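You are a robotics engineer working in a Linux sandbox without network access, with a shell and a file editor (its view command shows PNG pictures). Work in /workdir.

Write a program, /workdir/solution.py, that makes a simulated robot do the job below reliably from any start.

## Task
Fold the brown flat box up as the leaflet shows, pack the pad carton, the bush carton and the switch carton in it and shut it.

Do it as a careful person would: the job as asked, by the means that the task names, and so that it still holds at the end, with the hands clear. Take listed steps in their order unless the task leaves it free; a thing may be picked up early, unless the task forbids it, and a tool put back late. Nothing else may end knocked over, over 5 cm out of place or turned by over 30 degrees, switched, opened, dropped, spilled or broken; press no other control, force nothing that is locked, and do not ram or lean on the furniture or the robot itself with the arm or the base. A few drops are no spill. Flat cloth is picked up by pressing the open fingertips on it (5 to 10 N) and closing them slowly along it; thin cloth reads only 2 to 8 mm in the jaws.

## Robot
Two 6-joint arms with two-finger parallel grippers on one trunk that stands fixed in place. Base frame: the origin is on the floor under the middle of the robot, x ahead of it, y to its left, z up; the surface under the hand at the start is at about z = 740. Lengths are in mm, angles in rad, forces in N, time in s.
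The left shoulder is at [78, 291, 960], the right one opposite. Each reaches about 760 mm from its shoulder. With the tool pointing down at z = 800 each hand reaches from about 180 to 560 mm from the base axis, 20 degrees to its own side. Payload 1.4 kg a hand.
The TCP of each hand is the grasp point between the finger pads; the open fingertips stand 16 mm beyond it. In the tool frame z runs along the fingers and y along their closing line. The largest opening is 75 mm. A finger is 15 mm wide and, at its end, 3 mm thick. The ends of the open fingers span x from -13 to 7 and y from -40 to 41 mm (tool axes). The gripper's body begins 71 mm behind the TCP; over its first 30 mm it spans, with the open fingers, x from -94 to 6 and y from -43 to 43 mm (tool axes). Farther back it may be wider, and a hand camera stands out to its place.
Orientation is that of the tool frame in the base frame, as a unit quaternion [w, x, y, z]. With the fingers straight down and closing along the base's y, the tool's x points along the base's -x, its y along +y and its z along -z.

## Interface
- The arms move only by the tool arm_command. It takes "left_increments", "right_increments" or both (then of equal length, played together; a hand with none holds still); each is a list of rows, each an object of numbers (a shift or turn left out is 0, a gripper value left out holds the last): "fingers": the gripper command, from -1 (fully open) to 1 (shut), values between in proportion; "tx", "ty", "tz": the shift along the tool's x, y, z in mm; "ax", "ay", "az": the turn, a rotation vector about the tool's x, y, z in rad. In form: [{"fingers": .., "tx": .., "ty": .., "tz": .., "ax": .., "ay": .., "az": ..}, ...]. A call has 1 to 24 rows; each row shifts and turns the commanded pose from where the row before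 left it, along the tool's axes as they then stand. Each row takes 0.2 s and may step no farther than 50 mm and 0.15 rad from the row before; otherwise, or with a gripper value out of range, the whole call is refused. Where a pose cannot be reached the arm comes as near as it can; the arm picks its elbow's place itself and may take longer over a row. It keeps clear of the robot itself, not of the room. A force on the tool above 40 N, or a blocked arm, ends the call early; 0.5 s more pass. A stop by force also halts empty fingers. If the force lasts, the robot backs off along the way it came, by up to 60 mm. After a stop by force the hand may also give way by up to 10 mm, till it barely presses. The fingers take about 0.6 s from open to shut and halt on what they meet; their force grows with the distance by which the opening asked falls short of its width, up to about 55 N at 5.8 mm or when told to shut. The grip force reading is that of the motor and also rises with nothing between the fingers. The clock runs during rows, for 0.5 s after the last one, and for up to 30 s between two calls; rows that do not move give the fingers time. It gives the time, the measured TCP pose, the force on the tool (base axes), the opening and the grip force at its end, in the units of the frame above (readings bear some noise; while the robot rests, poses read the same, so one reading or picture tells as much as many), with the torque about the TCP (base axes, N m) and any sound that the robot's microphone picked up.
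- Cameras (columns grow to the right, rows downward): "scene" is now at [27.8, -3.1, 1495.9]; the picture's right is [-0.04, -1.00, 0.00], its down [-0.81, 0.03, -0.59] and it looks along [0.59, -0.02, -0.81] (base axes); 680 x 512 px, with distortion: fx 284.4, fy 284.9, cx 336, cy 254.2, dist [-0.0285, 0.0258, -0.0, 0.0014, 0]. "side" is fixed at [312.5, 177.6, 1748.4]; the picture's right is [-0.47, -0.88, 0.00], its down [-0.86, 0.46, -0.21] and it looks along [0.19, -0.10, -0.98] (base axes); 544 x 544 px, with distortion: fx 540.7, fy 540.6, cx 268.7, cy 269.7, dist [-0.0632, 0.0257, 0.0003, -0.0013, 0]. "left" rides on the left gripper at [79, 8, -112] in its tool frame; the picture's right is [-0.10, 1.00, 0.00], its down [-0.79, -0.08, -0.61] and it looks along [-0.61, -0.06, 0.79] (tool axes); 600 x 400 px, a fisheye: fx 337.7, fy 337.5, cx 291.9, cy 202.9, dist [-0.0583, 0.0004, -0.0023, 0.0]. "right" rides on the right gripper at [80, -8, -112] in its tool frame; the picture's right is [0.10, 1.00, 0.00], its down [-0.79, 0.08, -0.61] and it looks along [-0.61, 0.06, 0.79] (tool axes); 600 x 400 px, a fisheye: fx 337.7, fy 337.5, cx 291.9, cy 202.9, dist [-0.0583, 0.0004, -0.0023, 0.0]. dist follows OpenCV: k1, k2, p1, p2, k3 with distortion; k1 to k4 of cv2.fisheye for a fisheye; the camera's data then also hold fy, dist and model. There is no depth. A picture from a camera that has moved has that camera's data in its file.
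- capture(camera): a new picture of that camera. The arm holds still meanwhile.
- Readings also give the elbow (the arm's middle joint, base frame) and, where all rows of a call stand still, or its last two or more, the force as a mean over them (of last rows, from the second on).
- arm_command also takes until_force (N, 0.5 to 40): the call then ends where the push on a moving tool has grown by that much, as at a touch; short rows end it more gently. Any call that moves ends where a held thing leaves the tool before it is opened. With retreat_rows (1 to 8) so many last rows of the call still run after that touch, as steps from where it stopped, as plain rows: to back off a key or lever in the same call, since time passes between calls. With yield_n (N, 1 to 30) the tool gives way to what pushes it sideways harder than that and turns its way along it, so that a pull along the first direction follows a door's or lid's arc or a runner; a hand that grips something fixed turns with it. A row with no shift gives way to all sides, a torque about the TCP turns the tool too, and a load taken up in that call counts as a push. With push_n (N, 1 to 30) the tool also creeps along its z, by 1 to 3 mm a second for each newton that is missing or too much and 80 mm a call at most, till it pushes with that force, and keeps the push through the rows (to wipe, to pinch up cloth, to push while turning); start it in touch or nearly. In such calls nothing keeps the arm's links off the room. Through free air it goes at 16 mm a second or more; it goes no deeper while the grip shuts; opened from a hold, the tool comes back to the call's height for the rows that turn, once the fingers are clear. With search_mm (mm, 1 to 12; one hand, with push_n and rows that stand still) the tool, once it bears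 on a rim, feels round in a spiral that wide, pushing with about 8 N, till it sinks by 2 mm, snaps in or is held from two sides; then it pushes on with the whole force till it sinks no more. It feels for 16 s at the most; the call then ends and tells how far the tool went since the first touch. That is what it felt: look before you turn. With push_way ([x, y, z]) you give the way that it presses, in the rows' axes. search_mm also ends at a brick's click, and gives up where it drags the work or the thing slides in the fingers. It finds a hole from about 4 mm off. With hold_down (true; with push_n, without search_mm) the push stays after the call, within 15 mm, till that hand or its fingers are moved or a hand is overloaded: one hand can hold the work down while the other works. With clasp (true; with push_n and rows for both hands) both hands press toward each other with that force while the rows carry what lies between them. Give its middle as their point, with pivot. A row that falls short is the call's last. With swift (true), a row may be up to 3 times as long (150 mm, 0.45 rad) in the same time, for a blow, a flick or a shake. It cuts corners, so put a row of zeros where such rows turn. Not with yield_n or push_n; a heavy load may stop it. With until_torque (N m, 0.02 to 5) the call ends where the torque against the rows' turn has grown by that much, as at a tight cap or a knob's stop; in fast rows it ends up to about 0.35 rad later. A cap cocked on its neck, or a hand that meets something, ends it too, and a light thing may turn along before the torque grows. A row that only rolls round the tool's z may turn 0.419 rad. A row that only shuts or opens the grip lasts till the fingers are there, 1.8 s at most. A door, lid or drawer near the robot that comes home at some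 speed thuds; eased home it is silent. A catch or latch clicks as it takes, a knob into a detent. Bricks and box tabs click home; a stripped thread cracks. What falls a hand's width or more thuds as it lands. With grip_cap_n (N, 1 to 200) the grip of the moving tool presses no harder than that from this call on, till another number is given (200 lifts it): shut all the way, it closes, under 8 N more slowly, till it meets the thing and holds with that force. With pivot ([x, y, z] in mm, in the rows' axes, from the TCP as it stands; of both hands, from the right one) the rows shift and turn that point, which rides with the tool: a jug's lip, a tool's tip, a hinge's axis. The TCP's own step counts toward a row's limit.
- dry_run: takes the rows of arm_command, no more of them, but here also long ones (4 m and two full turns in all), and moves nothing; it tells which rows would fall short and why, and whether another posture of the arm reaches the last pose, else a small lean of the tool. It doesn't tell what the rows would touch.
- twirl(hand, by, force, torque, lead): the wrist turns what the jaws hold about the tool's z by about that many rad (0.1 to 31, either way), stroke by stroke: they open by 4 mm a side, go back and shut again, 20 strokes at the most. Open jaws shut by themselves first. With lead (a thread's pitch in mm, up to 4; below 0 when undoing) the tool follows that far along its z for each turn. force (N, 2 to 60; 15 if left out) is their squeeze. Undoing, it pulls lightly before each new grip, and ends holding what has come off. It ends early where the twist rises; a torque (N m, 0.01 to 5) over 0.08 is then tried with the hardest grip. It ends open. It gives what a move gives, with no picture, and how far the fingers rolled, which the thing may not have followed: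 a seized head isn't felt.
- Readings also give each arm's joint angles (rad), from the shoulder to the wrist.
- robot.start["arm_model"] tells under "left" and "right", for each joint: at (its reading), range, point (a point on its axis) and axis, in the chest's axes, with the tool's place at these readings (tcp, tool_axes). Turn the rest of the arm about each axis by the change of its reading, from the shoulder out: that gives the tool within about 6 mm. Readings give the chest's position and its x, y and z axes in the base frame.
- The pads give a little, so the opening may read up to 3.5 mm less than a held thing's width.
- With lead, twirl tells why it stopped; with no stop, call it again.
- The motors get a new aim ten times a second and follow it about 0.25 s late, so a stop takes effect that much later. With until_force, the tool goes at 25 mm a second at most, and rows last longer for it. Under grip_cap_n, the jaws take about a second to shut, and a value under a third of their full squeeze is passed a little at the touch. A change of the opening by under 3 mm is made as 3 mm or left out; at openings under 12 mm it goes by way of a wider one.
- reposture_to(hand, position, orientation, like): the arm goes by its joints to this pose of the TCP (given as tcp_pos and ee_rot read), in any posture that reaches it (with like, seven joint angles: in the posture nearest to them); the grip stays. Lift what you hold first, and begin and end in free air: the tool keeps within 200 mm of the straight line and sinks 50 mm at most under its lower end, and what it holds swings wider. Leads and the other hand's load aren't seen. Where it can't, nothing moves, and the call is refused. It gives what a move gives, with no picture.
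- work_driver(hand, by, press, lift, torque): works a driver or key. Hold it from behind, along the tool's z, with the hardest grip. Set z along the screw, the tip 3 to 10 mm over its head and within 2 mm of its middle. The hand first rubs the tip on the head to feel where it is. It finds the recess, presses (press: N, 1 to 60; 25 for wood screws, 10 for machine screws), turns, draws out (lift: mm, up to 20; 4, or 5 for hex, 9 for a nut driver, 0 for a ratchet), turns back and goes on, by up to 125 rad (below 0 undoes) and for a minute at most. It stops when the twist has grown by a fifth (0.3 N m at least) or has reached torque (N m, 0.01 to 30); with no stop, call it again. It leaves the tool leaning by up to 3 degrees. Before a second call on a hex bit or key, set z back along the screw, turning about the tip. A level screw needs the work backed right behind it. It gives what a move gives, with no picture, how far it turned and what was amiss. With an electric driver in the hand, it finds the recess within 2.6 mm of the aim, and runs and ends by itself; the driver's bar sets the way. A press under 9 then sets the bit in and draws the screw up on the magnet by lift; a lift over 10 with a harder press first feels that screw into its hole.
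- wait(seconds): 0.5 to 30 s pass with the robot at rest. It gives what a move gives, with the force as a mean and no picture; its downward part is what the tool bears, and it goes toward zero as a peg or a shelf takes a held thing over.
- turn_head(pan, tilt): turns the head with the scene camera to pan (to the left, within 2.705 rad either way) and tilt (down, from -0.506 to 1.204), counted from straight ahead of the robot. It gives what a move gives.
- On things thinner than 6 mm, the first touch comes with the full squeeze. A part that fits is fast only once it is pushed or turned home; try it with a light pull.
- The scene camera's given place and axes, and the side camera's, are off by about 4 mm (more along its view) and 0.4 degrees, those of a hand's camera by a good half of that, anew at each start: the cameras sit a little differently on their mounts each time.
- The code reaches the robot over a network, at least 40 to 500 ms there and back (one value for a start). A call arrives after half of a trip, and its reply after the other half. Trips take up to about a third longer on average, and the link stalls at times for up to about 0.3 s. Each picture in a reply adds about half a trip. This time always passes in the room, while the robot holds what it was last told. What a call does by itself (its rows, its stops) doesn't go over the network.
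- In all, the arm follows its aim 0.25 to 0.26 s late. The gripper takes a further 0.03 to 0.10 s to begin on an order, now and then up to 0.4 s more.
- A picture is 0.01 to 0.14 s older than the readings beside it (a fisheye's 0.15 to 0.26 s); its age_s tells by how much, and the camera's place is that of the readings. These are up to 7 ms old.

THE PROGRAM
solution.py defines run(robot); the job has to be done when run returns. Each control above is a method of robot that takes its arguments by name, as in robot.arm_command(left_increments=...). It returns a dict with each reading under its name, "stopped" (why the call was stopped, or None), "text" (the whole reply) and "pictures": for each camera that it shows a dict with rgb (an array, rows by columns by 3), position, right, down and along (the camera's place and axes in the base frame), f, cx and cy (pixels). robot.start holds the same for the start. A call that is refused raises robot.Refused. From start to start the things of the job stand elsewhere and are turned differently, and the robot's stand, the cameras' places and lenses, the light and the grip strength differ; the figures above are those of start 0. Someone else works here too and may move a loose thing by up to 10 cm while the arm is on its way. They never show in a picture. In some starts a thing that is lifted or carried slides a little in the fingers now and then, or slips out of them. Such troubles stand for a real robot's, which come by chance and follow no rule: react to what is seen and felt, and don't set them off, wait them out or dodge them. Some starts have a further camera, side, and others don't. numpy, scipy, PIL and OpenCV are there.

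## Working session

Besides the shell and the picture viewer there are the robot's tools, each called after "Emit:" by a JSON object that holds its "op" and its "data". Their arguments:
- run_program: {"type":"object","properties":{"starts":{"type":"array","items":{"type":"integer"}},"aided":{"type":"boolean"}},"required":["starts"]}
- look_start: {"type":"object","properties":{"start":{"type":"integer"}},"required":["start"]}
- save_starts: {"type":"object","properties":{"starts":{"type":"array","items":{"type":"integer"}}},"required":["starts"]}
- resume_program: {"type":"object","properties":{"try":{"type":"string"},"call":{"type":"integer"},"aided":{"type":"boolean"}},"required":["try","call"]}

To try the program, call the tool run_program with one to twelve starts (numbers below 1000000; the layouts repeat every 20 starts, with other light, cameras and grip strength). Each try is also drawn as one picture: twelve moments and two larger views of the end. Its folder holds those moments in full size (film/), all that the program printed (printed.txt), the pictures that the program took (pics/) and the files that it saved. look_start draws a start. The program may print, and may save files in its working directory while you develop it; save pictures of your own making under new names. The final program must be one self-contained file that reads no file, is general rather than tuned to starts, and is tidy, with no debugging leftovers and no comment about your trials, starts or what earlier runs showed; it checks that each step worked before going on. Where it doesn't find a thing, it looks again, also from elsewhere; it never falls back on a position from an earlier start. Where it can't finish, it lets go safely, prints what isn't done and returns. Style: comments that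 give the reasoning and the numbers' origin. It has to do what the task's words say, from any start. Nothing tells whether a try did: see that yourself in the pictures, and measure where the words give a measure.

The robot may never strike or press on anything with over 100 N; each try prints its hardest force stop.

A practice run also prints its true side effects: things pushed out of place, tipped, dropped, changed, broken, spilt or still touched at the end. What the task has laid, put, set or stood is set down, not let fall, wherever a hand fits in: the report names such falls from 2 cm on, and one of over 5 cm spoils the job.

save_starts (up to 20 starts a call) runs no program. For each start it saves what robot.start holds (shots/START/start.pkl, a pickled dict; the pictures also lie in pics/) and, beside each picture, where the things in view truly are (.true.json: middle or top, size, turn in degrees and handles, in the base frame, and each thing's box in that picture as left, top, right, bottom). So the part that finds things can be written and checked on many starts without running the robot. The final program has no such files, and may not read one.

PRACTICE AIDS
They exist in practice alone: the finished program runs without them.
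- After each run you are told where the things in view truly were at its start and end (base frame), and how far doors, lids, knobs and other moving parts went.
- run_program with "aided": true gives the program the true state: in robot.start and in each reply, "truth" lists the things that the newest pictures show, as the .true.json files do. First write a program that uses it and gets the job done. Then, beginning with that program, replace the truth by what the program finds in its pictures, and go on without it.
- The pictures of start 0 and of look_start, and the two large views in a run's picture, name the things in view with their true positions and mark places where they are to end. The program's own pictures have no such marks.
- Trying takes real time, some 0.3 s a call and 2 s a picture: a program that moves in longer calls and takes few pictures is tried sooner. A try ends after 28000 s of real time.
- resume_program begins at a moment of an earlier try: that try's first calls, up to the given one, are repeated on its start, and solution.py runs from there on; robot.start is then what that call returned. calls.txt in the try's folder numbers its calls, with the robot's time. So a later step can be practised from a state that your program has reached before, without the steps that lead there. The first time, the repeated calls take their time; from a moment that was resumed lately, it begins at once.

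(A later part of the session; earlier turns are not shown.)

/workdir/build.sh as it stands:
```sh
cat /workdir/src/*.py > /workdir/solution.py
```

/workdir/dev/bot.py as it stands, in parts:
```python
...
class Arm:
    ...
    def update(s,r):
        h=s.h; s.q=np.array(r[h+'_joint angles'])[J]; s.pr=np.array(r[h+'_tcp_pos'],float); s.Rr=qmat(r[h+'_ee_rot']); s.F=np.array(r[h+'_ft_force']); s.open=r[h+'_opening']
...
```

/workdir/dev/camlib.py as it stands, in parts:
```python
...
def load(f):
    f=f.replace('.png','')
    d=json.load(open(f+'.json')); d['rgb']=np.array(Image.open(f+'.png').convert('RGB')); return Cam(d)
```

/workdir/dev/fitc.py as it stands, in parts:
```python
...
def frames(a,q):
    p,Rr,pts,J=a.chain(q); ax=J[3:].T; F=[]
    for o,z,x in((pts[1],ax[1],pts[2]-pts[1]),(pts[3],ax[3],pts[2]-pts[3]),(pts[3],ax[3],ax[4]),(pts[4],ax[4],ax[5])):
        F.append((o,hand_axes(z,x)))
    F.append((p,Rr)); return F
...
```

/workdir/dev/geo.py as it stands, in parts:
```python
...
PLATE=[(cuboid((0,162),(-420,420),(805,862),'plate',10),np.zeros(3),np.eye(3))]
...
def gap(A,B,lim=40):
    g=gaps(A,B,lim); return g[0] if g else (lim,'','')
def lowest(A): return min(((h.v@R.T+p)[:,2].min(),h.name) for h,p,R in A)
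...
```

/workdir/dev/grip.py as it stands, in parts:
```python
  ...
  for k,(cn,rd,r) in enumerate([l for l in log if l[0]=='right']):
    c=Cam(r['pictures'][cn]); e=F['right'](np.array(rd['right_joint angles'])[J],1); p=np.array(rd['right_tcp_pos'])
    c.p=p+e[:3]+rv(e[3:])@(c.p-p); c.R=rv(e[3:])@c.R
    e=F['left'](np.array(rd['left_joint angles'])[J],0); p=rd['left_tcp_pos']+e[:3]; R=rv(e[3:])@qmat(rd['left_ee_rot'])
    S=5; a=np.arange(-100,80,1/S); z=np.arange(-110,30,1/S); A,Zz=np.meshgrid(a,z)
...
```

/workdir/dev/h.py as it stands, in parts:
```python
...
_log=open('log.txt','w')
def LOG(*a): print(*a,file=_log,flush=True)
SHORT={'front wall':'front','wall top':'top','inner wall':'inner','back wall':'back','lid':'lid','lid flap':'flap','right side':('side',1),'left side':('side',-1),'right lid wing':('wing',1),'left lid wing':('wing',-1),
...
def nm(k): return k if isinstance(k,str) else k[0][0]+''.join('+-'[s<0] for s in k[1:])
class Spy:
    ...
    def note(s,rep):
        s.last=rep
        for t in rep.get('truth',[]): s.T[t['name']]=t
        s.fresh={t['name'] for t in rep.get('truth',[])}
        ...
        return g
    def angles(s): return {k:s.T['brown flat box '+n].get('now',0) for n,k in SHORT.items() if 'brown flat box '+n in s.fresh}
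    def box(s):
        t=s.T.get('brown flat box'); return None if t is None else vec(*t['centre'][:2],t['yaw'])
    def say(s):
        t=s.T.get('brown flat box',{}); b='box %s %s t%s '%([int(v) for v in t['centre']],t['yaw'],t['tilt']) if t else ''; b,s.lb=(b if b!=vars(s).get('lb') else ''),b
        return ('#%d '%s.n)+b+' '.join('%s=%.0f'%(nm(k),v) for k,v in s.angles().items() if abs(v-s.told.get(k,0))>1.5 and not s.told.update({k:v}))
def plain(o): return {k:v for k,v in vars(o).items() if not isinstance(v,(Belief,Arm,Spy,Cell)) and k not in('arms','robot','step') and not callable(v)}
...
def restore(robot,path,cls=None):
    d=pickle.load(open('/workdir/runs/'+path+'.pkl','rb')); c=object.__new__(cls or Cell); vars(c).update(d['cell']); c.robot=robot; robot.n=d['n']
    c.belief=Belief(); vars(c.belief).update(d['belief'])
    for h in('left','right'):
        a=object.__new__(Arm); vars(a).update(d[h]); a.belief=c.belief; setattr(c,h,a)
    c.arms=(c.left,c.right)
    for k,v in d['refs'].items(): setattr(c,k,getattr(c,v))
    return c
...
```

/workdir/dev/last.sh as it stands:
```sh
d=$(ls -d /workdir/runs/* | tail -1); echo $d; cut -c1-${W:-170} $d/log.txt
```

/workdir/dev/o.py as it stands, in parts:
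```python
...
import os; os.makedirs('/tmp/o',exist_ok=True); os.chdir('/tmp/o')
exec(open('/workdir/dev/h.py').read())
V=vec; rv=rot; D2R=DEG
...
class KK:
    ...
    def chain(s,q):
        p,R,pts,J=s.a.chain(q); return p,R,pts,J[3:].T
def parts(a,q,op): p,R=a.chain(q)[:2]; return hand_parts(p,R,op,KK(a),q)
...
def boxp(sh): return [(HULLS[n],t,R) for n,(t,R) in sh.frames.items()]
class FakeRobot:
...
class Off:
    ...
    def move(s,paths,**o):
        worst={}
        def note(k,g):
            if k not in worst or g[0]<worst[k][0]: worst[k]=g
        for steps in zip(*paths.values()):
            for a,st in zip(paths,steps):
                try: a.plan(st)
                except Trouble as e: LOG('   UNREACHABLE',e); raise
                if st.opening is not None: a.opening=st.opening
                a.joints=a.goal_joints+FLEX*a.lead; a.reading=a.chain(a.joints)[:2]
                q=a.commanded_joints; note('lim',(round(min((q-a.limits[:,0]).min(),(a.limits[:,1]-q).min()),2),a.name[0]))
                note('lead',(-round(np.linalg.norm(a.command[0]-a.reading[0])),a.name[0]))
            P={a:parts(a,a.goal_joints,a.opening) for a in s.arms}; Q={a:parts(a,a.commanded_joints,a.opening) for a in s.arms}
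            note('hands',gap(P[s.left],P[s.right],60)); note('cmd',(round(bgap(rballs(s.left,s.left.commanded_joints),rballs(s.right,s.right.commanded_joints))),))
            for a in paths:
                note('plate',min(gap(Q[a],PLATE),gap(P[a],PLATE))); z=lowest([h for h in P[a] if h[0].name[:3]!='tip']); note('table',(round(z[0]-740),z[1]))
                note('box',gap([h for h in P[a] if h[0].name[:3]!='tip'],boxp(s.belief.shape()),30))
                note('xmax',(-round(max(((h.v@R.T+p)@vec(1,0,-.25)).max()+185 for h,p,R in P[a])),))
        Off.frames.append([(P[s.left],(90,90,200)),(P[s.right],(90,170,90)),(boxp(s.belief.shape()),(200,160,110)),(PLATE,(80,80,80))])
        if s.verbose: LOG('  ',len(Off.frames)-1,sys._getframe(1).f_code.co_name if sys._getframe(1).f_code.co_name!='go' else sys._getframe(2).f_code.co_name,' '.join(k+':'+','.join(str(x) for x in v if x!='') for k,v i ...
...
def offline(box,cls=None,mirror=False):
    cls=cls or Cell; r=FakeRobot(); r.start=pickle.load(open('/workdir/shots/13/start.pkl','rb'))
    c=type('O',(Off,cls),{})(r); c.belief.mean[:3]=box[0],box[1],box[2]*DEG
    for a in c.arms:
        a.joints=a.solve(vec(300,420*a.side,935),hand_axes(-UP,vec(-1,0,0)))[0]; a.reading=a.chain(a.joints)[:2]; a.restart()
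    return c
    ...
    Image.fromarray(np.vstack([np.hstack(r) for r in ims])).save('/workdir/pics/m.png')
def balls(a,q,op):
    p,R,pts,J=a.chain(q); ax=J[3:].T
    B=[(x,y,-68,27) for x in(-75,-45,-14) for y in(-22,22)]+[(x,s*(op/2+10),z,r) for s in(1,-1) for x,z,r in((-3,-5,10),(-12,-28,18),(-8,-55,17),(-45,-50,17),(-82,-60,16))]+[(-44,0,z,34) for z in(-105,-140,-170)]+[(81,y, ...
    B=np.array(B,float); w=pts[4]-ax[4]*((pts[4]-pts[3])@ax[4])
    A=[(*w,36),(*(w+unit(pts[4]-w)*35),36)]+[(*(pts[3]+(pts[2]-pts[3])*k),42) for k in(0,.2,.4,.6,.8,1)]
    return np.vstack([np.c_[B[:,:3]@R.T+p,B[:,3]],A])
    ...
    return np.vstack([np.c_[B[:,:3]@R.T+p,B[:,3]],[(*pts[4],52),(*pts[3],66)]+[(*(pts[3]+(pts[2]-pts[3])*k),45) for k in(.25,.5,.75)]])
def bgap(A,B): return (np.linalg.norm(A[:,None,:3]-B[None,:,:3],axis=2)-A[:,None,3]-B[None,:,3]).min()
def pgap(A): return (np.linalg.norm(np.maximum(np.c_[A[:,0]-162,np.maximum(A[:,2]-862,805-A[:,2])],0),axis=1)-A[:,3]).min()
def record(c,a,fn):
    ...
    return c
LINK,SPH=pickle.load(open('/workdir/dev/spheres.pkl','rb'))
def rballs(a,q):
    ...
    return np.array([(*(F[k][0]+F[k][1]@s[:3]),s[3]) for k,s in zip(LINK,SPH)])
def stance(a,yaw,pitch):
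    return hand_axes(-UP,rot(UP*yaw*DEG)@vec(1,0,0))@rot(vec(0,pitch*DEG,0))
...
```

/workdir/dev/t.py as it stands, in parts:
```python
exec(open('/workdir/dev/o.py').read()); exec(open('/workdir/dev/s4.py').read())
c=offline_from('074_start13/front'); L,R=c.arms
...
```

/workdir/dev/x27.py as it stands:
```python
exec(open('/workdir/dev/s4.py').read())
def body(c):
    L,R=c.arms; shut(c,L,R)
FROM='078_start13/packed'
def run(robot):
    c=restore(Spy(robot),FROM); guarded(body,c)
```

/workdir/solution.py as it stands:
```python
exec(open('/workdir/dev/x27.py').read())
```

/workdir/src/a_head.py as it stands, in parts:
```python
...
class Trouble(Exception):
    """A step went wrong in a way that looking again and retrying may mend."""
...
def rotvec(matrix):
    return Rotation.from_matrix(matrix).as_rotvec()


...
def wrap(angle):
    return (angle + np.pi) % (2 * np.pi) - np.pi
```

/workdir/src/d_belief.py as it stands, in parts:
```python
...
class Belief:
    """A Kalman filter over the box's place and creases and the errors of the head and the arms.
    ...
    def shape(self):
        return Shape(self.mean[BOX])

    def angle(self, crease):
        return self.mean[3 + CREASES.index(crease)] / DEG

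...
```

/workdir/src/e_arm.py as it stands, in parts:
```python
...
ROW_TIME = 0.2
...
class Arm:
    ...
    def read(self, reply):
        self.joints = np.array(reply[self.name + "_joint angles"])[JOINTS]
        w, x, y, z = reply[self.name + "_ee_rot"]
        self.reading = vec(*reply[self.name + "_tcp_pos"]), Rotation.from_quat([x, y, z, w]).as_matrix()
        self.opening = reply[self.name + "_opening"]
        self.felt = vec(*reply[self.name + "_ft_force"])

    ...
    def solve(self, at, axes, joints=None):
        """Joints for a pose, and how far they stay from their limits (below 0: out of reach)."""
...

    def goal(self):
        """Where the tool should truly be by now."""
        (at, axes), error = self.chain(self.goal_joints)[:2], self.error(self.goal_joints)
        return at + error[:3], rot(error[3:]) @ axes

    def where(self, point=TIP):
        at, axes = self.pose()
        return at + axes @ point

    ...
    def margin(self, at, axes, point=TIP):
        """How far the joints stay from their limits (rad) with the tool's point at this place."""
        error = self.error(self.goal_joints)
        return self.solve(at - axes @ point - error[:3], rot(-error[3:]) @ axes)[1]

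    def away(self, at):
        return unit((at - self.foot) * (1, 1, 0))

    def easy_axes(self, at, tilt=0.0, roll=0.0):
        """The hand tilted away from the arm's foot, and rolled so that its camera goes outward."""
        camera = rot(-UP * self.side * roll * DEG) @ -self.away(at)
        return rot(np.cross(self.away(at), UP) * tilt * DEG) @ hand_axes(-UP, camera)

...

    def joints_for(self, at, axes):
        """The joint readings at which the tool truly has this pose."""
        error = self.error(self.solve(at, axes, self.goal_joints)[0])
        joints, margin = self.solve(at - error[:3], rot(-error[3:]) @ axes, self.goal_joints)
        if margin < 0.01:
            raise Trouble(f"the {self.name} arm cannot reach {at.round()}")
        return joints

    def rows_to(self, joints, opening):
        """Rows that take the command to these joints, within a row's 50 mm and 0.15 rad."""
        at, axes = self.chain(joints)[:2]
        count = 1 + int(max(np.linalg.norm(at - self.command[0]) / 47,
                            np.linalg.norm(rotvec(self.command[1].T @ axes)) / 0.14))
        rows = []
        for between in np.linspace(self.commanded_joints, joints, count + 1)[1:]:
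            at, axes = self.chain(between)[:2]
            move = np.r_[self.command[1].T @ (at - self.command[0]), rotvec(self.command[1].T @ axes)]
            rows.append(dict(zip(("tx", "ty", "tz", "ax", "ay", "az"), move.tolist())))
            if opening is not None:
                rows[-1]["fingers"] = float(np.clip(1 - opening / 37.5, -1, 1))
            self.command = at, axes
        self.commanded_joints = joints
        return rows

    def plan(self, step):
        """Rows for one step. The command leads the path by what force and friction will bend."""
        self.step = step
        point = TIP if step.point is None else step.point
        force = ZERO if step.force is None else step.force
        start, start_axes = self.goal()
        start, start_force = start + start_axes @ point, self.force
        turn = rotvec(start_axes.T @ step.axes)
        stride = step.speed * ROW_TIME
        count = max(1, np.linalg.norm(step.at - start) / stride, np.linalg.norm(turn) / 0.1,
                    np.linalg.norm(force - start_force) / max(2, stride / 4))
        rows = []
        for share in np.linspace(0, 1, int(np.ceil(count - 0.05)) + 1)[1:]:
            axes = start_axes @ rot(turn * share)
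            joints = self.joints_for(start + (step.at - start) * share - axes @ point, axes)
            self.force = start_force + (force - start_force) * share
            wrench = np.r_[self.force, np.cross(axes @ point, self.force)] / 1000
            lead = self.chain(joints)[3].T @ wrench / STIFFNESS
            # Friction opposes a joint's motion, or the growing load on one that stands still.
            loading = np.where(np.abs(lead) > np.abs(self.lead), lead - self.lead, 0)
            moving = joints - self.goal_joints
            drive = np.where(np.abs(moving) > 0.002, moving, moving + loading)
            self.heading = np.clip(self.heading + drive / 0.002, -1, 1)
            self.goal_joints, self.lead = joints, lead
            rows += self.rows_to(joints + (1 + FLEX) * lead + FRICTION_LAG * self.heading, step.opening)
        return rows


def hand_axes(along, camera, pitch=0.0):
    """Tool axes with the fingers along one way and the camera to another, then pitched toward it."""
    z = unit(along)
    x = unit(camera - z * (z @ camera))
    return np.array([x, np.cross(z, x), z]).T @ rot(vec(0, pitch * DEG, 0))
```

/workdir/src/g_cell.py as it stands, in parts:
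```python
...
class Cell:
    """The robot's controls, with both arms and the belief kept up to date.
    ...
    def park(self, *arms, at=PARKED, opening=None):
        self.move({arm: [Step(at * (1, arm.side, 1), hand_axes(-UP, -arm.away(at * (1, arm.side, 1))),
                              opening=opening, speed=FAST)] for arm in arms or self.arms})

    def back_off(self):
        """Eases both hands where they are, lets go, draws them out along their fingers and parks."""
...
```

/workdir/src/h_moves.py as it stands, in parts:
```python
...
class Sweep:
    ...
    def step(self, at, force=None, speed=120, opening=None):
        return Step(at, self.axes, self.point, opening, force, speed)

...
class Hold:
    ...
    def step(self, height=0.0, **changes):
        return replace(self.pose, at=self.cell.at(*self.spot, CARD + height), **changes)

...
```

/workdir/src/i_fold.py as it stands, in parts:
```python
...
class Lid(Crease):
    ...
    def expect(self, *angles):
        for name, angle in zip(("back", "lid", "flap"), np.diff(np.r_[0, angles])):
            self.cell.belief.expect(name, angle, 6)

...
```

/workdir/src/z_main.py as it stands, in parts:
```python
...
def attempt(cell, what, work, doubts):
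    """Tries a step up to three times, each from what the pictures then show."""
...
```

```bash
cd /workdir; cat > dev/H.py <<'EOF'
# harness for the final source: logs truth against belief, checkpoints each step, resumes
SRC='/workdir/src'
exec(open('/workdir/dev/h.py').read())
def caller():
    f=sys._getframe(2); n=[]
    while f and len(n)<1:
        if f.f_code.co_name not in('go','move','_mv','each','both','grip','park','<lambda>','fit','look','<listcomp>','to','_ft'): n.append('%s:%d'%(f.f_code.co_name,f.f_lineno))
        f=f.f_back
    return n[0]
def errs(c):
    r=c.robot; t=r.T.get('brown flat box'); o=''
    if t and 'brown flat box' in r.fresh: o='dbox %s %.1f'%(c.belief.mean[:2]-t['centre'][:2],wrap(c.belief.mean[2]-t['yaw']*DEG)/DEG)
    return o+''.join(' %s:%.0f/%.0f'%(nm(k),c.belief.angle(k),v) for k,v in r.angles().items() if abs(c.belief.angle(k)-v)>2.5)
def things(c):
    r=c.robot; o=''; seen=vars(r).setdefault('cs',{})
    for n in CARTONS:
        t=r.T.get(n+' carton')
        if t:
            v=np.r_[t['centre'],t['yaw'],t.get('tilt',0)]
            if n not in seen or np.abs(seen[n]-v).max()>3: seen[n]=v; o+=' %s%s'%(n,v.round().astype(int).tolist())
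    return o
_move,_obs,_attempt,_find,_scan=Cell.move,Belief.observe,attempt,find_carton,Belief.scan
def _mv(c,paths,*a,**k):
    try: _move(c,paths,*a,**k)
    finally:
        B=rot(UP*c.belief.mean[2]); o=''
        for arm,st in paths.items():
            s=st[-1]; e=(arm.where(TIP if s.point is None else s.point)-s.at)@B
            o+=' %s e%s o%.0f F%s'%('fb'[arm is c.back],e.round().astype(int).tolist(),arm.opening,(arm.felt@B).round().astype(int).tolist())
        LOG(caller()+o.replace(', ',','),c.robot.say()+things(c))
def _ft(b,pic,*a):
    r=_obs(b,pic,*a); LOG('   fit p%d'%CELL.robot.pics,r,errs(CELL)); return r
def _sc(b,pic,ranges):
    _scan(b,pic,ranges); LOG('   scan',{nm(k):(round(b.angle(k)),CELL.robot.angles().get(k)) for k in ranges})
def find_carton(pic,name,*a,**k):
    p=_find(pic,name,*a,**k); t=CELL.robot.T.get(name+' carton')
    LOG('   find',name,None if p is None else '%s %.0f'%(p[:2]-t['centre'][:2],wrap(2*(p[2]-t['yaw']*DEG))/2/DEG) if t else p); return p
_pic=Cell.picture
def _p(c,cam): c.robot.pics=c.robot.n+1; return _pic(c,cam)
if 'Off' not in globals(): Cell.move,Belief.observe,Belief.scan,Cell.picture=_mv,_ft,_sc,_p
def key(rep): return '%.1f_%d'%(rep['t'],round(1000*sum(rep['left_joint angles']+rep['right_joint angles'])))
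def run(robot):
    global CELL,print
    import builtins,traceback
    def print(*a): LOG('PRINT',*a); builtins.print(*a)
    spy=Spy(robot); spy.pics=0; first=0
    if robot.start['t']>0:
        f=sorted(glob.glob('/workdir/runs/*/ck_%s.pkl'%key(robot.start)))[-1]; CELL=c=restore(spy,f[14:-4]); first=c.index; LOG('from',f)
        vars(c).update({k:v for k,v in vars(Cell(Spy(type('R',(),dict(start=pickle.load(open('/workdir/shots/13/start.pkl','rb')),Refused=0))))).items() if k not in vars(c)})
    else: CELL=c=Cell(spy)
    t0=time.time()
    try:
        for i,(what,work,doubts) in enumerate(job(c)):
            if i<first: continue
            c.index=i; LOG('==',i,what,'call',spy.n,'t',spy.last['t'],'real %.0f'%(time.time()-t0))
            if i: checkpoint(c,'ck_'+key(spy.last))
            if i==globals().get('STOP'): return
            if not attempt(c,what,work,doubts): LOG('FAILED',what); c.back_off(); break
        c.picture('scene'); spy.told={}; spy.lb=''; spy.cs={}; LOG('END',spy.say(),things(c),'t',spy.last['t'],'real %.0f'%(time.time()-t0))
    except Exception: LOG('CRASH',traceback.format_exc()[-900:])
def checkpoint(c,name):
    pickle.dump(dict(n=c.robot.n,cell=plain(c),refs={},belief=plain(c.belief),left=plain(c.left),right=plain(c.right)),open(name+'.pkl','wb'))
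EOF
cat > dev/O.py <<'EOF'
# offline clearance check of the final source with an ideal robot
SRC='/workdir/src'
exec(open('/workdir/dev/o.py').read().replace("exec(open('/workdir/dev/h.py').read())","exec(open('/workdir/dev/h.py').read())").split("def balls(a,q,op)")[0])
exec("def bgap"+open('/workdir/dev/o.py').read().split("def bgap")[1].split("def pgap")[0])
exec("LINK,SPH"+open('/workdir/dev/o.py').read().split("LINK,SPH")[1].split("def stance")[0]) if 0 else None
LINK,SPH=pickle.load(open('/workdir/dev/spheres.pkl','rb'))
def rballs(a,q):
    p,Rr,pts,J=a.chain(q); ax=J[3:].T
    F=[(o,hand_axes(z,x)) for o,z,x in((pts[1],ax[1],pts[2]-pts[1]),(pts[3],ax[3],pts[2]-pts[3]),(pts[3],ax[3],ax[4]),(pts[4],ax[4],ax[5]))]+[(p,Rr)]
    return np.array([(*(F[k][0]+F[k][1]@s[:3]),s[3]) for k,s in zip(LINK,SPH)])
def caller():
    f=sys._getframe(2)
    while f.f_code.co_name in('go','move','each','both','grip','park','<lambda>','<listcomp>','to'): f=f.f_back
    return '%s:%d'%(f.f_code.co_name,f.f_lineno)
class Off2(Off):
    verbose=False
    def move(s,paths,**o):
        worst={}
        def note(k,g):
            if k not in worst or g[0]<worst[k][0]: worst[k]=g
        for steps in zip(*paths.values()):
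            q0={a:(a.goal_joints,a.commanded_joints) for a in s.arms}; p0={a:a.goal() for a in s.arms}; mid={}
            for a,st in zip(paths,steps):
                trail=[]; rt=a.rows_to
                a.rows_to=lambda j,o:(trail.append((a.goal_joints,j)),rt(j,o))[1]
                try: a.plan(st)
                except Trouble as e: LOG('   UNREACHABLE',caller(),e); raise
                finally: del a.rows_to
                mid[a]=trail
                if st.opening is not None: a.opening=st.opening
                a.joints=a.goal_joints+FLEX*a.lead; a.reading=a.chain(a.joints)[:2]
                for g,q in trail: note('lim',(round(min((q-a.limits[:,0]).min(),(a.limits[:,1]-q).min()),2),a.name[0]))
            n=max(map(len,mid.values()))
            for i in sorted(set(list(range(n-1,0,-3))+[n-1])):
                J={a:mid[a][min(i,len(mid[a])-1)] if a in mid else (a.goal_joints,a.commanded_joints) for a in s.arms}
                P={a:parts(a,J[a][0],a.opening) for a in s.arms}
                note('hands',gap(P[s.left],P[s.right],25)); note('cmd',(round(bgap(rballs(s.left,J[s.left][1]),rballs(s.right,J[s.right][1]))),))
                for a in paths:
                    note('plate',min(gap(parts(a,J[a][1],a.opening),PLATE,15),gap(P[a],PLATE,15))); z=lowest([h for h in P[a] if h[0].name[:3]!='tip']); note('table',(round(z[0]-740),z[1]))
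                    if s.solid: note('box',gap([h for h in P[a] if h[0].name[:3]!='tip'],boxp(s.belief.shape()),10))
                    note('xmax',(-round(max(((h.v@R.T+p)@vec(1,0,-.25)).max()+185 for h,p,R in P[a])),))
        Off.frames.append([(P[s.left],(90,90,200)),(P[s.right],(90,170,90)),(boxp(s.belief.shape()),(200,160,110)),(PLATE,(80,80,80))])
        lim=dict(hands=15,cmd=8,plate=10,table=8,box=4,lim=.08,xmax=-max(540,s.bench_edge+400))
        bad=' '.join(k+':'+','.join(str(x) for x in v if x!='') for k,v in worst.items() if v[0]<lim[k])
        if bad or s.verbose: LOG('  ',len(Off.frames)-1,caller(),bad)
    solid=True
    def look(s,*a,**k): pass
    def fit(s,*a,**k): return True
    def picture(s,*a): pass
    def survey(s,*a): pass
    def grip(s,arm,step,force,least): s.go(arm,replace(step,opening=0)); arm.opening=max(least+1,2); s.clicks+=1
def offline(box,E):
    r=FakeRobot(); r.start=pickle.load(open('/workdir/shots/13/start.pkl','rb'))
    c=type('O',(Off2,Cell),{})(r); c.belief.mean[:3]=box[0],box[1],box[2]*DEG; c.bench_edge=E; c.mirror=1 if np.cos(box[2]*DEG)<0 else -1
    c.solid=False; c.park(); c.solid=True
    return c
def touch_bench(cell,arm,step,opening): cell.go(arm,step)
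_leave=Lid.leave_flap
def _lf(s,*a):
    try: _leave(s,*a)
    except Trouble as e:
        if 'slipped' not in str(e): raise
Lid.leave_flap=_lf
_go=Cell.go
def _g(s,arm,*steps,**k):
    op=arm.opening; _go(s,arm,*steps,**k)
    if steps[-1].opening==0 and op<10: arm.opening=max(op,2)
Cell.go=_g
EOF
cat > dev/oc.py <<'EOF'
exec(open('/workdir/dev/O.py').read())
E,yaw,a,b=map(int,sys.argv[1:5])
c=offline((400,30,yaw),E)
for i,(what,work,d) in enumerate(job(c)):
    if a<=i<=b:
        LOG('==',i,what)
        try: work()
        except Trouble as e: LOG('TROUBLE',e)
        if 'side' in what:
            for k in CREASES:
                if k[0]=='ear' and c.belief.angle(k)<0: c.belief.expect(k,-38,1)
EOF
time python3 dev/oc.py 190 180 4 9 2>&1 | tail -60
```

```text
== 4 fold up the far side
== 5 fold up the near side
   38 _g:66 lim:0.07,r
   41 _g:66 lim:0.07,r
== 6 fold in the front ears
== 7 fold in the back ears
   90 _g:66 hands:5.3,cam,arm
   91 _g:66 hands:7.8,cam,gear
== 8 roll the front wall over
   125 _g:66 hands:11.3,body,body
   126 _g:66 hands:14.1,body,body
   138 _g:66 box:-1.0,mid+,top
   139 _g:66 box:-0.7,mid-,top
   140 _g:66 box:-0.7,mid-,top
== 9 fold the lid
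   143 _g:66 box:-1.0,mid+,top
   144 _g:66 box:-0.7,mid-,top
   145 _g:66 box:-0.7,mid-,top
   146 _g:66 box:-0.7,mid-,top
   149 raise_back:260 box:-0.7,mid-,top
   150 _g:66 box:-0.7,mid-,top
   156 _g:66 box:-0.7,mid-,top
   157 _g:66 box:-0.7,mid-,top
   UNREACHABLE _g:66 the right arm cannot reach [ 255. -210.  958.]
TROUBLE the right arm cannot reach [ 255. -210.  958.]
real	0m13.511s
user	0m13.426s
sys	0m0.131s
```

```bash
cd /workdir; python3 - <<'EOF'
p='/workdir/src/e_arm.py'; s=open(p).read()
old=s[s.index('    def goal(self):'):s.index('    def where(self')]
s=s.replace(old,'''    def pose_at(self, joints):
        """Where the tool truly is at these joint readings, without a load."""
        (at, axes), error = self.chain(joints)[:2], self.error(joints)
        return at + error[:3], rot(error[3:]) @ axes

''')
old=s[s.index('    def joints_for(self'):s.index('    def rows_to(self')]
s=s.replace(old,'''    def joints_for(self, at, axes, near=None):
        """The joint readings at which the tool truly has this pose, and their margin."""
        near = self.solve(at, axes, near)[0]
        error = self.error(near)
        return self.solve(at - error[:3], rot(-error[3:]) @ axes, near)

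''')
old=s[s.index('        start, start_axes = self.goal()'):s.index('            self.force = start_force')]
s=s.replace(old,'''        first, (last, margin) = self.goal_joints, self.joints_for(step.at - step.axes @ point, step.axes)
        if margin < 0.01:
            raise Trouble(f"the {self.name} arm cannot reach {step.at.round()}")
        start, start_axes = self.pose_at(first)
        start, start_force, stride = start + start_axes @ point, self.force, step.speed * ROW_TIME
        count = max(1, np.linalg.norm(step.at - start) / stride,
                    np.linalg.norm(rotvec(start_axes.T @ step.axes)) / 0.1,
                    np.linalg.norm(force - start_force) / max(2, stride / 4))
        rows = []
        for share in np.linspace(0, 1, int(np.ceil(count - 0.05)) + 1)[1:]:
            # The point goes straight. The hand turns as the joints would, so never past their limits.
            between = first + (last - first) * share
            axes = self.pose_at(between)[1]
            joints, margin = self.joints_for(start + (step.at - start) * share - axes @ point, axes, between)
            joints = joints if margin > 0.01 else between
''')
old=s[s.index('        error = self.error(self.goal_joints)\n        return self.solve(at - axes'):s.index('    def away(self')]
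s=s.replace(old,'''        return self.joints_for(at - axes @ point, axes)[1]

''')
open(p,'w').write(s)
EOF
sed -i "s/'<listcomp>','to'): f=f.f_back/'<listcomp>','to','_g'): f=f.f_back/; s/; p0={a:a.goal() for a in s.arms}//; s/box=4,lim/box=-1.5,lim/" dev/O.py
time python3 dev/oc.py 190 180 4 9 2>&1 | tail -60;  python3 dev/oc.py 290 0 4 9 2>&1 | tail -60
```

```text
== 4 fold up the far side
== 5 fold up the near side
   38 __init__:85 lim:0.07,r
   41 press:91 lim:0.07,r
== 6 fold in the front ears
== 7 fold in the back ears
   90 roll_over:187 hands:5.3,cam,arm
   91 roll_over:190 hands:7.8,cam,gear
== 8 roll the front wall over
   125 roll_front:138 hands:11.3,body,body
   126 roll_front:138 hands:14.1,body,body
== 9 fold the lid
   161 roll_over:187 box:-5.0,mid-,flap
   162 roll_over:190 box:-5.0,mid-,flap
   168 roll_over:187 box:-5.0,mid+,flap
   169 roll_over:190 box:-5.0,mid+,flap
   175 fold_flap:295 box:-13.2,body,flap
   176 fold_flap:297 box:-11.0,body,flap
   177 leave_flap:239 box:-8.1,mid-,flap
== 4 fold up the far side
== 5 fold up the near side
== 6 fold in the front ears
== 7 fold in the back ears
   90 roll_over:187 hands:5.3,arm,cam
   91 roll_over:190 hands:7.8,arm,cam
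== 8 roll the front wall over
   125 roll_front:138 hands:11.3,body,body
   126 roll_front:138 hands:14.1,body,body
== 9 fold the lid
   161 roll_over:187 box:-5.0,mid+,flap
   162 roll_over:190 box:-5.0,mid+,flap
   168 roll_over:187 box:-5.0,mid-,flap
   169 roll_over:190 box:-5.0,mid-,flap
   175 fold_flap:295 box:-13.2,body,flap
   176 fold_flap:297 box:-11.0,body,flap
   177 leave_flap:239 box:-8.1,mid+,flap
real	0m15.905s
user	0m16.032s
sys	0m0.063s
```

```bash
cd /workdir; echo "exec(open('/workdir/dev/H.py').read())" > solution.py
```

```text
(no output)
```

Emit:
{"op": "run_program", "data": {"starts": [13], "aided": true}}

```text
start 13: the program crashed; ended at 0 s after 0 calls; force stops 0; side effects: none; picture: runs/084_start13/film.png
truly, at the start (base frame, mm): brown flat box middle [374.0, 34.0, 741.0], turned 172.0 degrees; pad carton middle [377.0, 341.0, 748.0], turned -11.0 degrees; brown flat box inside top [374.0, 32.0, 743.0], turned 172.0 degrees; bush carton middle [601.0, -307.0, 750.0], turned 54.0 degrees; switch carton middle [410.0, -372.0, 751.0], turned -56.0 degrees; brown flat box lid flap middle [335.0, -240.0, 741.0], turned to 0.0 degrees (shut 90.0, open 0.0); brown flat box lid middle [348.0, -153.0, 741.0], turned to -0.0 degrees (shut 90.0, open 0.0); brown flat box right side middle [248.0, 52.0, 741.0], turned to 0.0 degrees (shut 90.0, open 0.0); brown flat box right lid wing middle [232.0, -140.0, 741.0], turned to 0.0 degrees (shut 90.0, open 0.0); brown flat box right front ear middle [262.0, 148.0, 741.0], turned to -0.0 degrees (shut 90.0, open 0.0); brown flat box left lid wing middle [462.0, -173.0, 741.0], turned to 0.0 degrees (shut 90.0, open 0.0); brown flat box right back ear middle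 [235.0, -44.0, 741.0], turned to 0.0 degrees (shut 90.0, open 0.0); brown flat box back wall middle [360.0, -62.0, 741.0], turned to -0.0 degrees (shut 90.0, open 0.0); brown flat box front wall middle [388.0, 130.0, 741.0], turned to -0.0 degrees (shut 90.0, open 0.0); brown flat box wall top middle [392.0, 159.0, 741.0], turned to -0.0 degrees (shut 90.0, open 0.0); brown flat box inner wall middle [396.0, 187.0, 741.0], turned to -0.0 degrees (shut 90.0, open 0.0)
truly, at the end (base frame, mm): brown flat box middle [374.0, 34.0, 741.0], turned 172.0 degrees; pad carton middle [377.0, 341.0, 748.0], turned -11.0 degrees; brown flat box inside top [374.0, 32.0, 743.0], turned 172.0 degrees; bush carton middle [601.0, -307.0, 750.0], turned 54.0 degrees; switch carton middle [410.0, -372.0, 751.0], turned -56.0 degrees; brown flat box lid flap middle [335.0, -240.0, 741.0], turned to 0.0 degrees (shut 90.0, open 0.0); brown flat box lid middle [348.0, -153.0, 741.0], turned to -0.0 degrees (shut 90.0, open 0.0); brown flat box right side middle [248.0, 52.0, 741.0], turned to 0.0 degrees (shut 90.0, open 0.0); brown flat box right lid wing middle [232.0, -140.0, 741.0], turned to 0.0 degrees (shut 90.0, open 0.0); brown flat box right front ear middle [262.0, 148.0, 741.0], turned to -0.0 degrees (shut 90.0, open 0.0); brown flat box left lid wing middle [462.0, -173.0, 741.0], turned to 0.0 degrees (shut 90.0, open 0.0); brown flat box right back ear middle [235.0, -44.0, 741.0], turned to 0.0 degrees (shut 90.0, open 0.0); brown flat box back wall middle [360.0, -62.0, 741.0], turned to -0.0 degrees (shut 90.0, open 0.0); brown flat box front wall middle [388.0, 130.0, 741.0], turned to -0.0 degrees (shut 90.0, open 0.0); brown flat box wall top middle [392.0, 159.0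, 741.0], turned to -0.0 degrees (shut 90.0, open 0.0); brown flat box inner wall middle [396.0, 187.0, 741.0], turned to -0.0 degrees (shut 90.0, open 0.0)
truly, parts that move: brown flat box lid flap turns from 90 (shut) to 0 (open) degrees: 0 at the start, 0 to 0 on the way, 0 at the end; brown flat box lid turns from 90 (shut) to 0 (open) degrees: -0 at the start, -0 to -0 on the way, -0 at the end; brown flat box right side turns from 90 (shut) to 0 (open) degrees: 0 at the start, 0 to 0 on the way, 0 at the end; brown flat box right lid wing turns from 90 (shut) to 0 (open) degrees: 0 at the start, 0 to 0 on the way, 0 at the end; brown flat box right front ear turns from 90 (shut) to 0 (open) degrees: -0 at the start, -0 to -0 on the way, -0 at the end; brown flat box left lid wing turns from 90 (shut) to 0 (open) degrees: 0 at the start, 0 to 0 on the way, 0 at the end; brown flat box right back ear turns from 90 (shut) to 0 (open) degrees: 0 at the start, 0 to 0 on the way, 0 at the end; brown flat box back wall turns from 90 (shut) to 0 (open) degrees: -0 at the start, -0 to -0 on the way, -0 at the end
Traceback (most recent call last):
  File "<string>", line 55, in run
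  File "<string>", line 6, in LOG
TypeError: print() got an unexpected keyword argument 'file'

During handling of the above exception, another exception occurred:

Traceback (most recent call last):
  File "<string>", line 60, in run
  File "<string>", line 6, in LOG
TypeError: print() got an unexpected keyword argument 'file'
```

```bash
cd /workdir; sed -i "s/^def LOG(\*a): print(\*a,file=_log,flush=True)/def LOG(*a): _log.write(' '.join(map(str,a))+'\\\\n'); _log.flush()/" dev/h.py; grep -n "def LOG" dev/h.py
```

```text
6:def LOG(*a): _log.write(' '.join(map(str,a))+'\n'); _log.flush()
```

Emit:
{"op": "run_program", "data": {"starts": [13], "aided": true}}

```text
start 13: the program ran to its end; ended at 4 s after 3 calls; force stops 0; side effects: none; picture: runs/085_start13/film.png
truly, at the start (base frame, mm): brown flat box middle [374.0, 34.0, 741.0], turned 172.0 degrees; pad carton middle [377.0, 341.0, 748.0], turned -11.0 degrees; brown flat box inside top [374.0, 32.0, 743.0], turned 172.0 degrees; bush carton middle [601.0, -307.0, 750.0], turned 54.0 degrees; switch carton middle [410.0, -372.0, 751.0], turned -56.0 degrees; brown flat box lid flap middle [335.0, -240.0, 741.0], turned to 0.0 degrees (shut 90.0, open 0.0); brown flat box lid middle [348.0, -153.0, 741.0], turned to -0.0 degrees (shut 90.0, open 0.0); brown flat box right side middle [248.0, 52.0, 741.0], turned to 0.0 degrees (shut 90.0, open 0.0); brown flat box right lid wing middle [232.0, -140.0, 741.0], turned to 0.0 degrees (shut 90.0, open 0.0); brown flat box right front ear middle [262.0, 148.0, 741.0], turned to -0.0 degrees (shut 90.0, open 0.0); brown flat box left lid wing middle [462.0, -173.0, 741.0], turned to 0.0 degrees (shut 90.0, open 0.0);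 brown flat box right back ear middle [235.0, -44.0, 741.0], turned to 0.0 degrees (shut 90.0, open 0.0); brown flat box back wall middle [360.0, -62.0, 741.0], turned to -0.0 degrees (shut 90.0, open 0.0); brown flat box front wall middle [388.0, 130.0, 741.0], turned to -0.0 degrees (shut 90.0, open 0.0); brown flat box wall top middle [392.0, 159.0, 741.0], turned to -0.0 degrees (shut 90.0, open 0.0); brown flat box inner wall middle [396.0, 187.0, 741.0], turned to -0.0 degrees (shut 90.0, open 0.0)
truly, at the end (base frame, mm): brown flat box middle [374.0, 34.0, 741.0], turned 172.0 degrees; pad carton middle [377.0, 341.0, 748.0], turned -11.0 degrees; brown flat box inside top [374.0, 32.0, 743.0], turned 172.0 degrees; bush carton middle [601.0, -307.0, 750.0], turned 54.0 degrees; switch carton middle [410.0, -372.0, 751.0], turned -56.0 degrees; brown flat box lid flap middle [335.0, -240.0, 741.0], turned to 0.0 degrees (shut 90.0, open 0.0)
truly, parts that move: brown flat box lid flap turns from 90 (shut) to 0 (open) degrees: 0 at the start, 0 to 0 on the way, 0 at the end; brown flat box lid turns from 90 (shut) to 0 (open) degrees: -0 at the start, -0 to -0 on the way, -0 at the end; brown flat box right side turns from 90 (shut) to 0 (open) degrees: 0 at the start, 0 to 0 on the way, 0 at the end; brown flat box right lid wing turns from 90 (shut) to 0 (open) degrees: 0 at the start, 0 to 0 on the way, 0 at the end; brown flat box right front ear turns from 90 (shut) to 0 (open) degrees: -0 at the start, -0 to -0 on the way, -0 at the end; brown flat box left lid wing turns from 90 (shut) to 0 (open) degrees: 0 at the start, 0 to 0 on the way, 0 at the end; brown flat box right back ear turns from 90 (shut) to 0 (open) degrees: 0 at the start, 0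 to 0 on the way, 0 at the end; brown flat box back wall turns from 90 (shut) to 0 (open) degrees: -0 at the start, -0 to -0 on the way, -0 at the end
```

```bash
cd /workdir; sh dev/last.sh
```

```text
/workdir/runs/085_start13
== 0 find the blank call 0 t 0.0 real 0
find_blank:11 f e[-1,-1,2] o75 F[-2,-3,-2] b e[-1,0,1] o75 F[0,2,-3] #2 box [374, 34, 741] 172.0 t0  pad[377, 341, 748, -11, 0] bush[601, -307, 750, 54, 0] switch[410, -3
   fit p3 (0, 124) dbox [-374.  -34.] -172.0
   fit p3 (274, 376) dbox [-4.5  0.4] 0.0
CRASH Traceback (most recent call last):
  File "<string>", line 55, in run
KeyError: 't'
```

```bash
cd /workdir; python3 - <<'EOF'
p='/workdir/dev/H.py'; s=open(p).read()
s=s.replace("""    if robot.start['t']>0:
        f=sorted(glob.glob('/workdir/runs/*/ck_%s.pkl'%key(robot.start)))[-1]; CELL=c=restore(spy,f[14:-4]); first=c.index; LOG('from',f)""","""    if globals().get('FROM'):
        CELL=c=restore(spy,FROM); first=c.index; LOG('from',FROM)""")
s=s.replace("checkpoint(c,'ck_'+key(spy.last))","checkpoint(c,'ck%d'%i)").replace("spy.last['t']","spy.t")
s=s.replace("spy.pics=0; first=0","spy.pics=0; first=0; spy.t=0")
open(p,'w').write(s)
p='/workdir/dev/h.py'; s=open(p).read()
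s=s.replace("        s.last=rep\n","        s.last=rep; s.t=rep.get('t',vars(s).get('t',0))\n")
open(p,'w').write(s)
EOF
cat > dev/use.sh <<'EOF'
# usage: use.sh [run-number step [stop]] : sets solution.py to the harness, resuming at that step
cd /workdir
if [ -n "$1" ] && [ "$1" != "-" ]; then d=$(basename runs/$1*); echo "FROM='$d/ck$2'; STOP=${3:-None}" > solution.py; echo $d; grep "^== $2 " runs/$d/log.txt; else echo "STOP=${2:-None}" > solution.py; fi
echo "exec(open('/workdir/dev/H.py').read())" >> solution.py
EOF
cat > dev/sum.sh <<'EOF'
# usage: sum.sh n : summary of the last n runs
for d in $(ls -d /workdir/runs/* | tail -${1:-1}); do echo "$(basename $d)"; grep -E "^(PRINT|FAILED|END|CRASH|[A-Za-z]*Error)|   ! " $d/log.txt | grep -v "click" | cut -c1-${W:-230}; done
EOF
sh dev/use.sh
```

```text
(no output)
```

Emit:
{"op": "run_program", "data": {"starts": [13], "aided": true}}

```text
start 13: the program ran to its end; ended at 82 s after 47 calls; force stops 0; side effects: none; picture: runs/086_start13/film.png
truly, at the start (base frame, mm): brown flat box middle [374.0, 34.0, 741.0], turned 172.0 degrees; pad carton middle [377.0, 341.0, 748.0], turned -11.0 degrees; brown flat box inside top [374.0, 32.0, 743.0], turned 172.0 degrees; bush carton middle [601.0, -307.0, 750.0], turned 54.0 degrees; switch carton middle [410.0, -372.0, 751.0], turned -56.0 degrees; brown flat box lid flap middle [335.0, -240.0, 741.0], turned to 0.0 degrees (shut 90.0, open 0.0); brown flat box lid middle [348.0, -153.0, 741.0], turned to -0.0 degrees (shut 90.0, open 0.0); brown flat box right side middle [248.0, 52.0, 741.0], turned to 0.0 degrees (shut 90.0, open 0.0); brown flat box right lid wing middle [232.0, -140.0, 741.0], turned to 0.0 degrees (shut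 90.0, open 0.0); brown flat box right front ear middle [262.0, 148.0, 741.0], turned to -0.0 degrees (shut 90.0, open 0.0); brown flat box left lid wing middle [462.0, -173.0, 741.0], turned to 0.0 degrees (shut 90.0, open 0.0); brown flat box right back ear middle [235.0, -44.0, 741.0], turned to 0.0 degrees (shut 90.0, open 0.0); brown flat box back wall middle [360.0, -62.0, 741.0], turned to -0.0 degrees (shut 90.0, open 0.0); brown flat box front wall middle [388.0, 130.0, 741.0], turned to -0.0 degrees (shut 90.0, open 0.0); brown flat box wall top middle [392.0, 159.0, 741.0], turned to -0.0 degrees (shut 90.0, open 0.0); brown flat box inner wall middle [396.0, 187.0, 741.0], turned to -0.0 degrees (shut 90.0, open 0.0)
truly, at the end (base frame, mm): brown flat box middle [374.0, 34.0, 741.0], turned 172.0 degrees; pad carton middle [377.0, 341.0, 748.0], turned -11.0 degrees; brown flat box inside top [374.0, 32.0, 743.0], turned 172.0 degrees; bush carton middle [601.0, -307.0, 750.0], turned 54.0 degrees; switch carton middle [410.0, -372.0, 751.0], turned -56.0 degrees; brown flat box lid flap middle [335.0, -240.0, 741.0], turned to 0.0 degrees (shut 90.0, open 0.0); brown flat box inner wall middle [396.0, 187.0, 741.0], turned to -0.0 degrees (shut 90.0, open 0.0); brown flat box lid middle [348.0, -153.0, 741.0], turned to -0.0 degrees (shut 90.0, open 0.0); brown flat box right front ear middle [262.0, 148.0, 741.0], turned to -0.0 degrees (shut 90.0, open 0.0); brown flat box wall top middle [392.0, 159.0, 741.0], turned to -0.0 degrees (shut 90.0, open 0.0); brown flat box right lid wing middle [232.0, -140.0, 741.0], turned to 0.0 degrees (shut 90.0, open 0.0); brown flat box left lid wing middle [462.0, -173.0, 741.0], turned to 0.0 degrees (shut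 90.0, open 0.0); brown flat box front wall middle [388.0, 130.0, 741.0], turned to -0.0 degrees (shut 90.0, open 0.0); brown flat box back wall middle [360.0, -62.0, 741.0], turned to -0.0 degrees (shut 90.0, open 0.0); brown flat box right side middle [248.0, 52.0, 741.0], turned to 0.0 degrees (shut 90.0, open 0.0); brown flat box left front ear middle [513.0, 113.0, 741.0], turned to -0.0 degrees (shut 90.0, open 0.0)
truly, parts that move: brown flat box lid flap turns from 90 (shut) to 0 (open) degrees: 0 at the start, 0 to 0 on the way, 0 at the end; brown flat box lid turns from 90 (shut) to 0 (open) degrees: -0 at the start, -0 to -0 on the way, -0 at the end; brown flat box right side turns from 90 (shut) to 0 (open) degrees: 0 at the start, 0 to 0 on the way, 0 at the end; brown flat box right lid wing turns from 90 (shut) to 0 (open) degrees: 0 at the start, 0 to 0 on the way, 0 at the end; brown flat box right front ear turns from 90 (shut) to 0 (open) degrees: -0 at the start, -0 to -0 on the way, -0 at the end; brown flat box left lid wing turns from 90 (shut) to 0 (open) degrees: 0 at the start, 0 to 0 on the way, 0 at the end; brown flat box right back ear turns from 90 (shut) to 0 (open) degrees: 0 at the start, 0 to 0 on the way, 0 at the end; brown flat box back wall turns from 90 (shut) to 0 (open) degrees: -0 at the start, -0 to -0 on the way, -0 at the end
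make room: the right arm cannot reach [ 180. -540. 1000.]
make room: the right arm cannot reach [ 180. -540. 1000.]
make room: the right arm cannot reach [ 180. -540. 1000.]
```

```bash
cd /workdir; sh dev/last.sh | cut -c1-110 | tail -48; python3 - <<'EOF'
exec(open('/workdir/dev/O.py').read())
c=offline((400,30,180),190); a=c.right
print(a.limits, a.foot)
for at in [(180,540,1000),(200,540,960),(200,560,950),(220,560,950),(150,600,950),(300,420,950),(300,420,930)]:
    at=vec(*at)*(1,-1,1)
    for t in (0,15,30):
        q,m=a.joints_for(at-a.easy_axes(at,t)@TIP,a.easy_axes(at,t)); print(at,t,np.round(q*100),round(m,2))
EOF
```

```text
   fit p7 (134, 191) dbox [-5.9  1. ] 0.1
calibrate:20 f e[0,0,-1] o75 F[3,0,0] #8 
   fit p9 (112, 165) dbox [-5.9  2.3] 0.0
calibrate:20 f e[0,-2,-4] o75 F[0,0,-1] #10 
   fit p11 (152, 201) dbox [-5.4  1.5] 0.0
calibrate:20 f e[3,-2,-2] o75 F[-2,2,0] #13 
   fit p14 (89, 136) dbox [-4.6  0.8] 0.0
calibrate:20 f e[2,-1,-3] o75 F[-2,1,0] #15 
   fit p16 (79, 133) dbox [-4.7  1.1] 0.0
calibrate:20 f e[1,-1,0] o75 F[3,1,0] #17 
   fit p18 (112, 171) dbox [-4.1  0.6] -0.0
calibrate:22 f e[2,-2,-2] o75 F[1,0,-1] #19 
== 2 calibrate the right arm call 19 t 34.8 real 47
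calibrate:20 b e[2,0,0] o75 F[1,2,0] #20 
   fit p21 (125, 221) dbox [-1.6  0.4] 0.2
calibrate:20 b e[-1,-1,0] o75 F[-1,-1,1] #22 
   fit p23 (111, 186) dbox [-1.5  0.6] 0.2
calibrate:20 b e[3,0,0] o75 F[1,-1,0] #24 
   fit p25 (93, 181) dbox [-0.7  1.3] 0.3
calibrate:20 b e[0,0,-4] o75 F[0,-1,-1] #26 
   fit p27 (115, 200) dbox [-0.3  1.8] 0.3
calibrate:20 b e[2,2,-2] o75 F[-1,-1,1] #29 
   fit p30 (106, 176) dbox [-0.3  1.7] 0.3
calibrate:20 b e[2,0,-3] o75 F[-1,0,-1] #31 
   fit p32 (75, 152) dbox [-0.6  1.4] 0.2
calibrate:20 b e[1,2,1] o75 F[4,1,1] #33 
   fit p34 (116, 208) dbox [-0.3  1.9] 0.3
calibrate:22 b e[1,1,-5] o75 F[2,-1,-2] #35 
== 3 make room call 35 t 64.5 real 90
clear_bench:115 f e[-136,99,-50] o75 F[0,1,0] b e[-102,-134,-55] o75 F[2,-1,-2] #35 
PRINT make room: the right arm cannot reach [ 180. -540. 1000.]
back_off:103 f e[2,0,-2] o75 F[0,0,-1] #36 
back_off:103 b e[-2,-1,-2] o75 F[1,-1,-1] #37 
back_off:105 f e[-1,0,-1] o75 F[1,-1,1] b e[-1,0,-2] o75 F[-2,1,2] #38 
   fit p39 (291, 376) dbox [0.  1.8] 0.3
clear_bench:115 f e[-136,103,-51] o75 F[1,-1,1] b e[-104,-135,-52] o75 F[-2,1,1] #39 
PRINT make room: the right arm cannot reach [ 180. -540. 1000.]
back_off:103 f e[0,0,-1] o75 F[0,-1,-1] #40 
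back_off:103 b e[0,-1,-2] o75 F[-1,0,-2] #41 
back_off:105 f e[0,0,-2] o75 F[0,0,1] b e[1,0,-2] o75 F[0,-1,1] #42 
   fit p43 (297, 376) dbox [0.1 1.4] 0.3
clear_bench:115 f e[-135,103,-52] o75 F[0,0,1] b e[-102,-135,-52] o75 F[0,-1,1] #43 
PRINT make room: the right arm cannot reach [ 180. -540. 1000.]
FAILED make room
back_off:103 f e[2,0,-2] o75 F[1,-1,-1] #44 
back_off:103 b e[0,0,-2] o75 F[0,0,-2] #45 
back_off:105 f e[0,-1,-1] o75 F[1,0,0] b e[0,0,-2] o75 F[-1,0,2] #46 
END #47 box [374, 34, 741] 172.0 t0   pad[377, 341, 748, -11, 0] bush[601, -307, 750, 54, 0] switch[410, -372,
[[-2.6  3. ]
 [-1.5  2.1]
 [ 0.   3.1]
 [-1.5  1.5]
 [ 0.   3.1]
 [-2.1  2.1]] [  59.9 -299.9  919.2]
[ 180. -540. 1000.] 0 [-111.   16.  151.  147.  157.    0.] 0.07
[ 180. -540. 1000.] 15 [-111.   -9.  177.  121.  157.    0.] 0.33
[ 180. -540. 1000.] 30 [-111.  -35.  202.   95.  157.    0.] 0.59
[ 200. -540.  960.] 0 [-104.   19.  164.  131.  157.    0.] 0.22
[ 200. -540.  960.] 15 [-104.   -7.  190.  105.  157.    0.] 0.49
[ 200. -540.  960.] 30 [-104.  -32.  216.   78.  157.    0.] 0.76
[ 200. -560.  950.] 0 [-108.   26.  159.  129.  157.    0.] 0.25
[ 200. -560.  950.] 15 [-108.    0.  187.  100.  157.    0.] 0.53
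[ 200. -560.  950.] 30 [-108.  -25.  215.   72.  157.    0.] 0.82
[ 220. -560.  950.] 0 [-102.   30.  154.  130.  157.    0.] 0.23
[ 220. -560.  950.] 15 [-102.    4.  184.  101.  157.    0.] 0.53
[ 220. -560.  950.] 30 [-102.  -21.  212.   71.  157.    0.] 0.83
[ 150. -600.  950.] 0 [-128.   33.  150.  131.  157.    0.] 0.22
[ 150. -600.  950.] 15 [-128.    7.  180.  101.  157.    0.] 0.53
[ 150. -600.  950.] 30 [-128.  -18.  210.   70.  157.    0.] 0.84
[ 300. -420.  950.] 0 [-46.  15. 172. 127. 157.   0.] 0.27
[ 300. -420.  950.] 15 [-46. -10. 197. 101. 157.   0.] 0.53
[ 300. -420.  950.] 30 [-46. -36. 223.  75. 157.   0.] 0.78
[ 300. -420.  930.] 0 [-46.  16. 179. 119. 157.   0.] 0.35
[ 300. -420.  930.] 15 [-46.  -9. 204.  93. 157.   0.] 0.61
[ 300. -420.  930.] 30 [-46. -35. 230.  67. 157.   0.] 0.75
```

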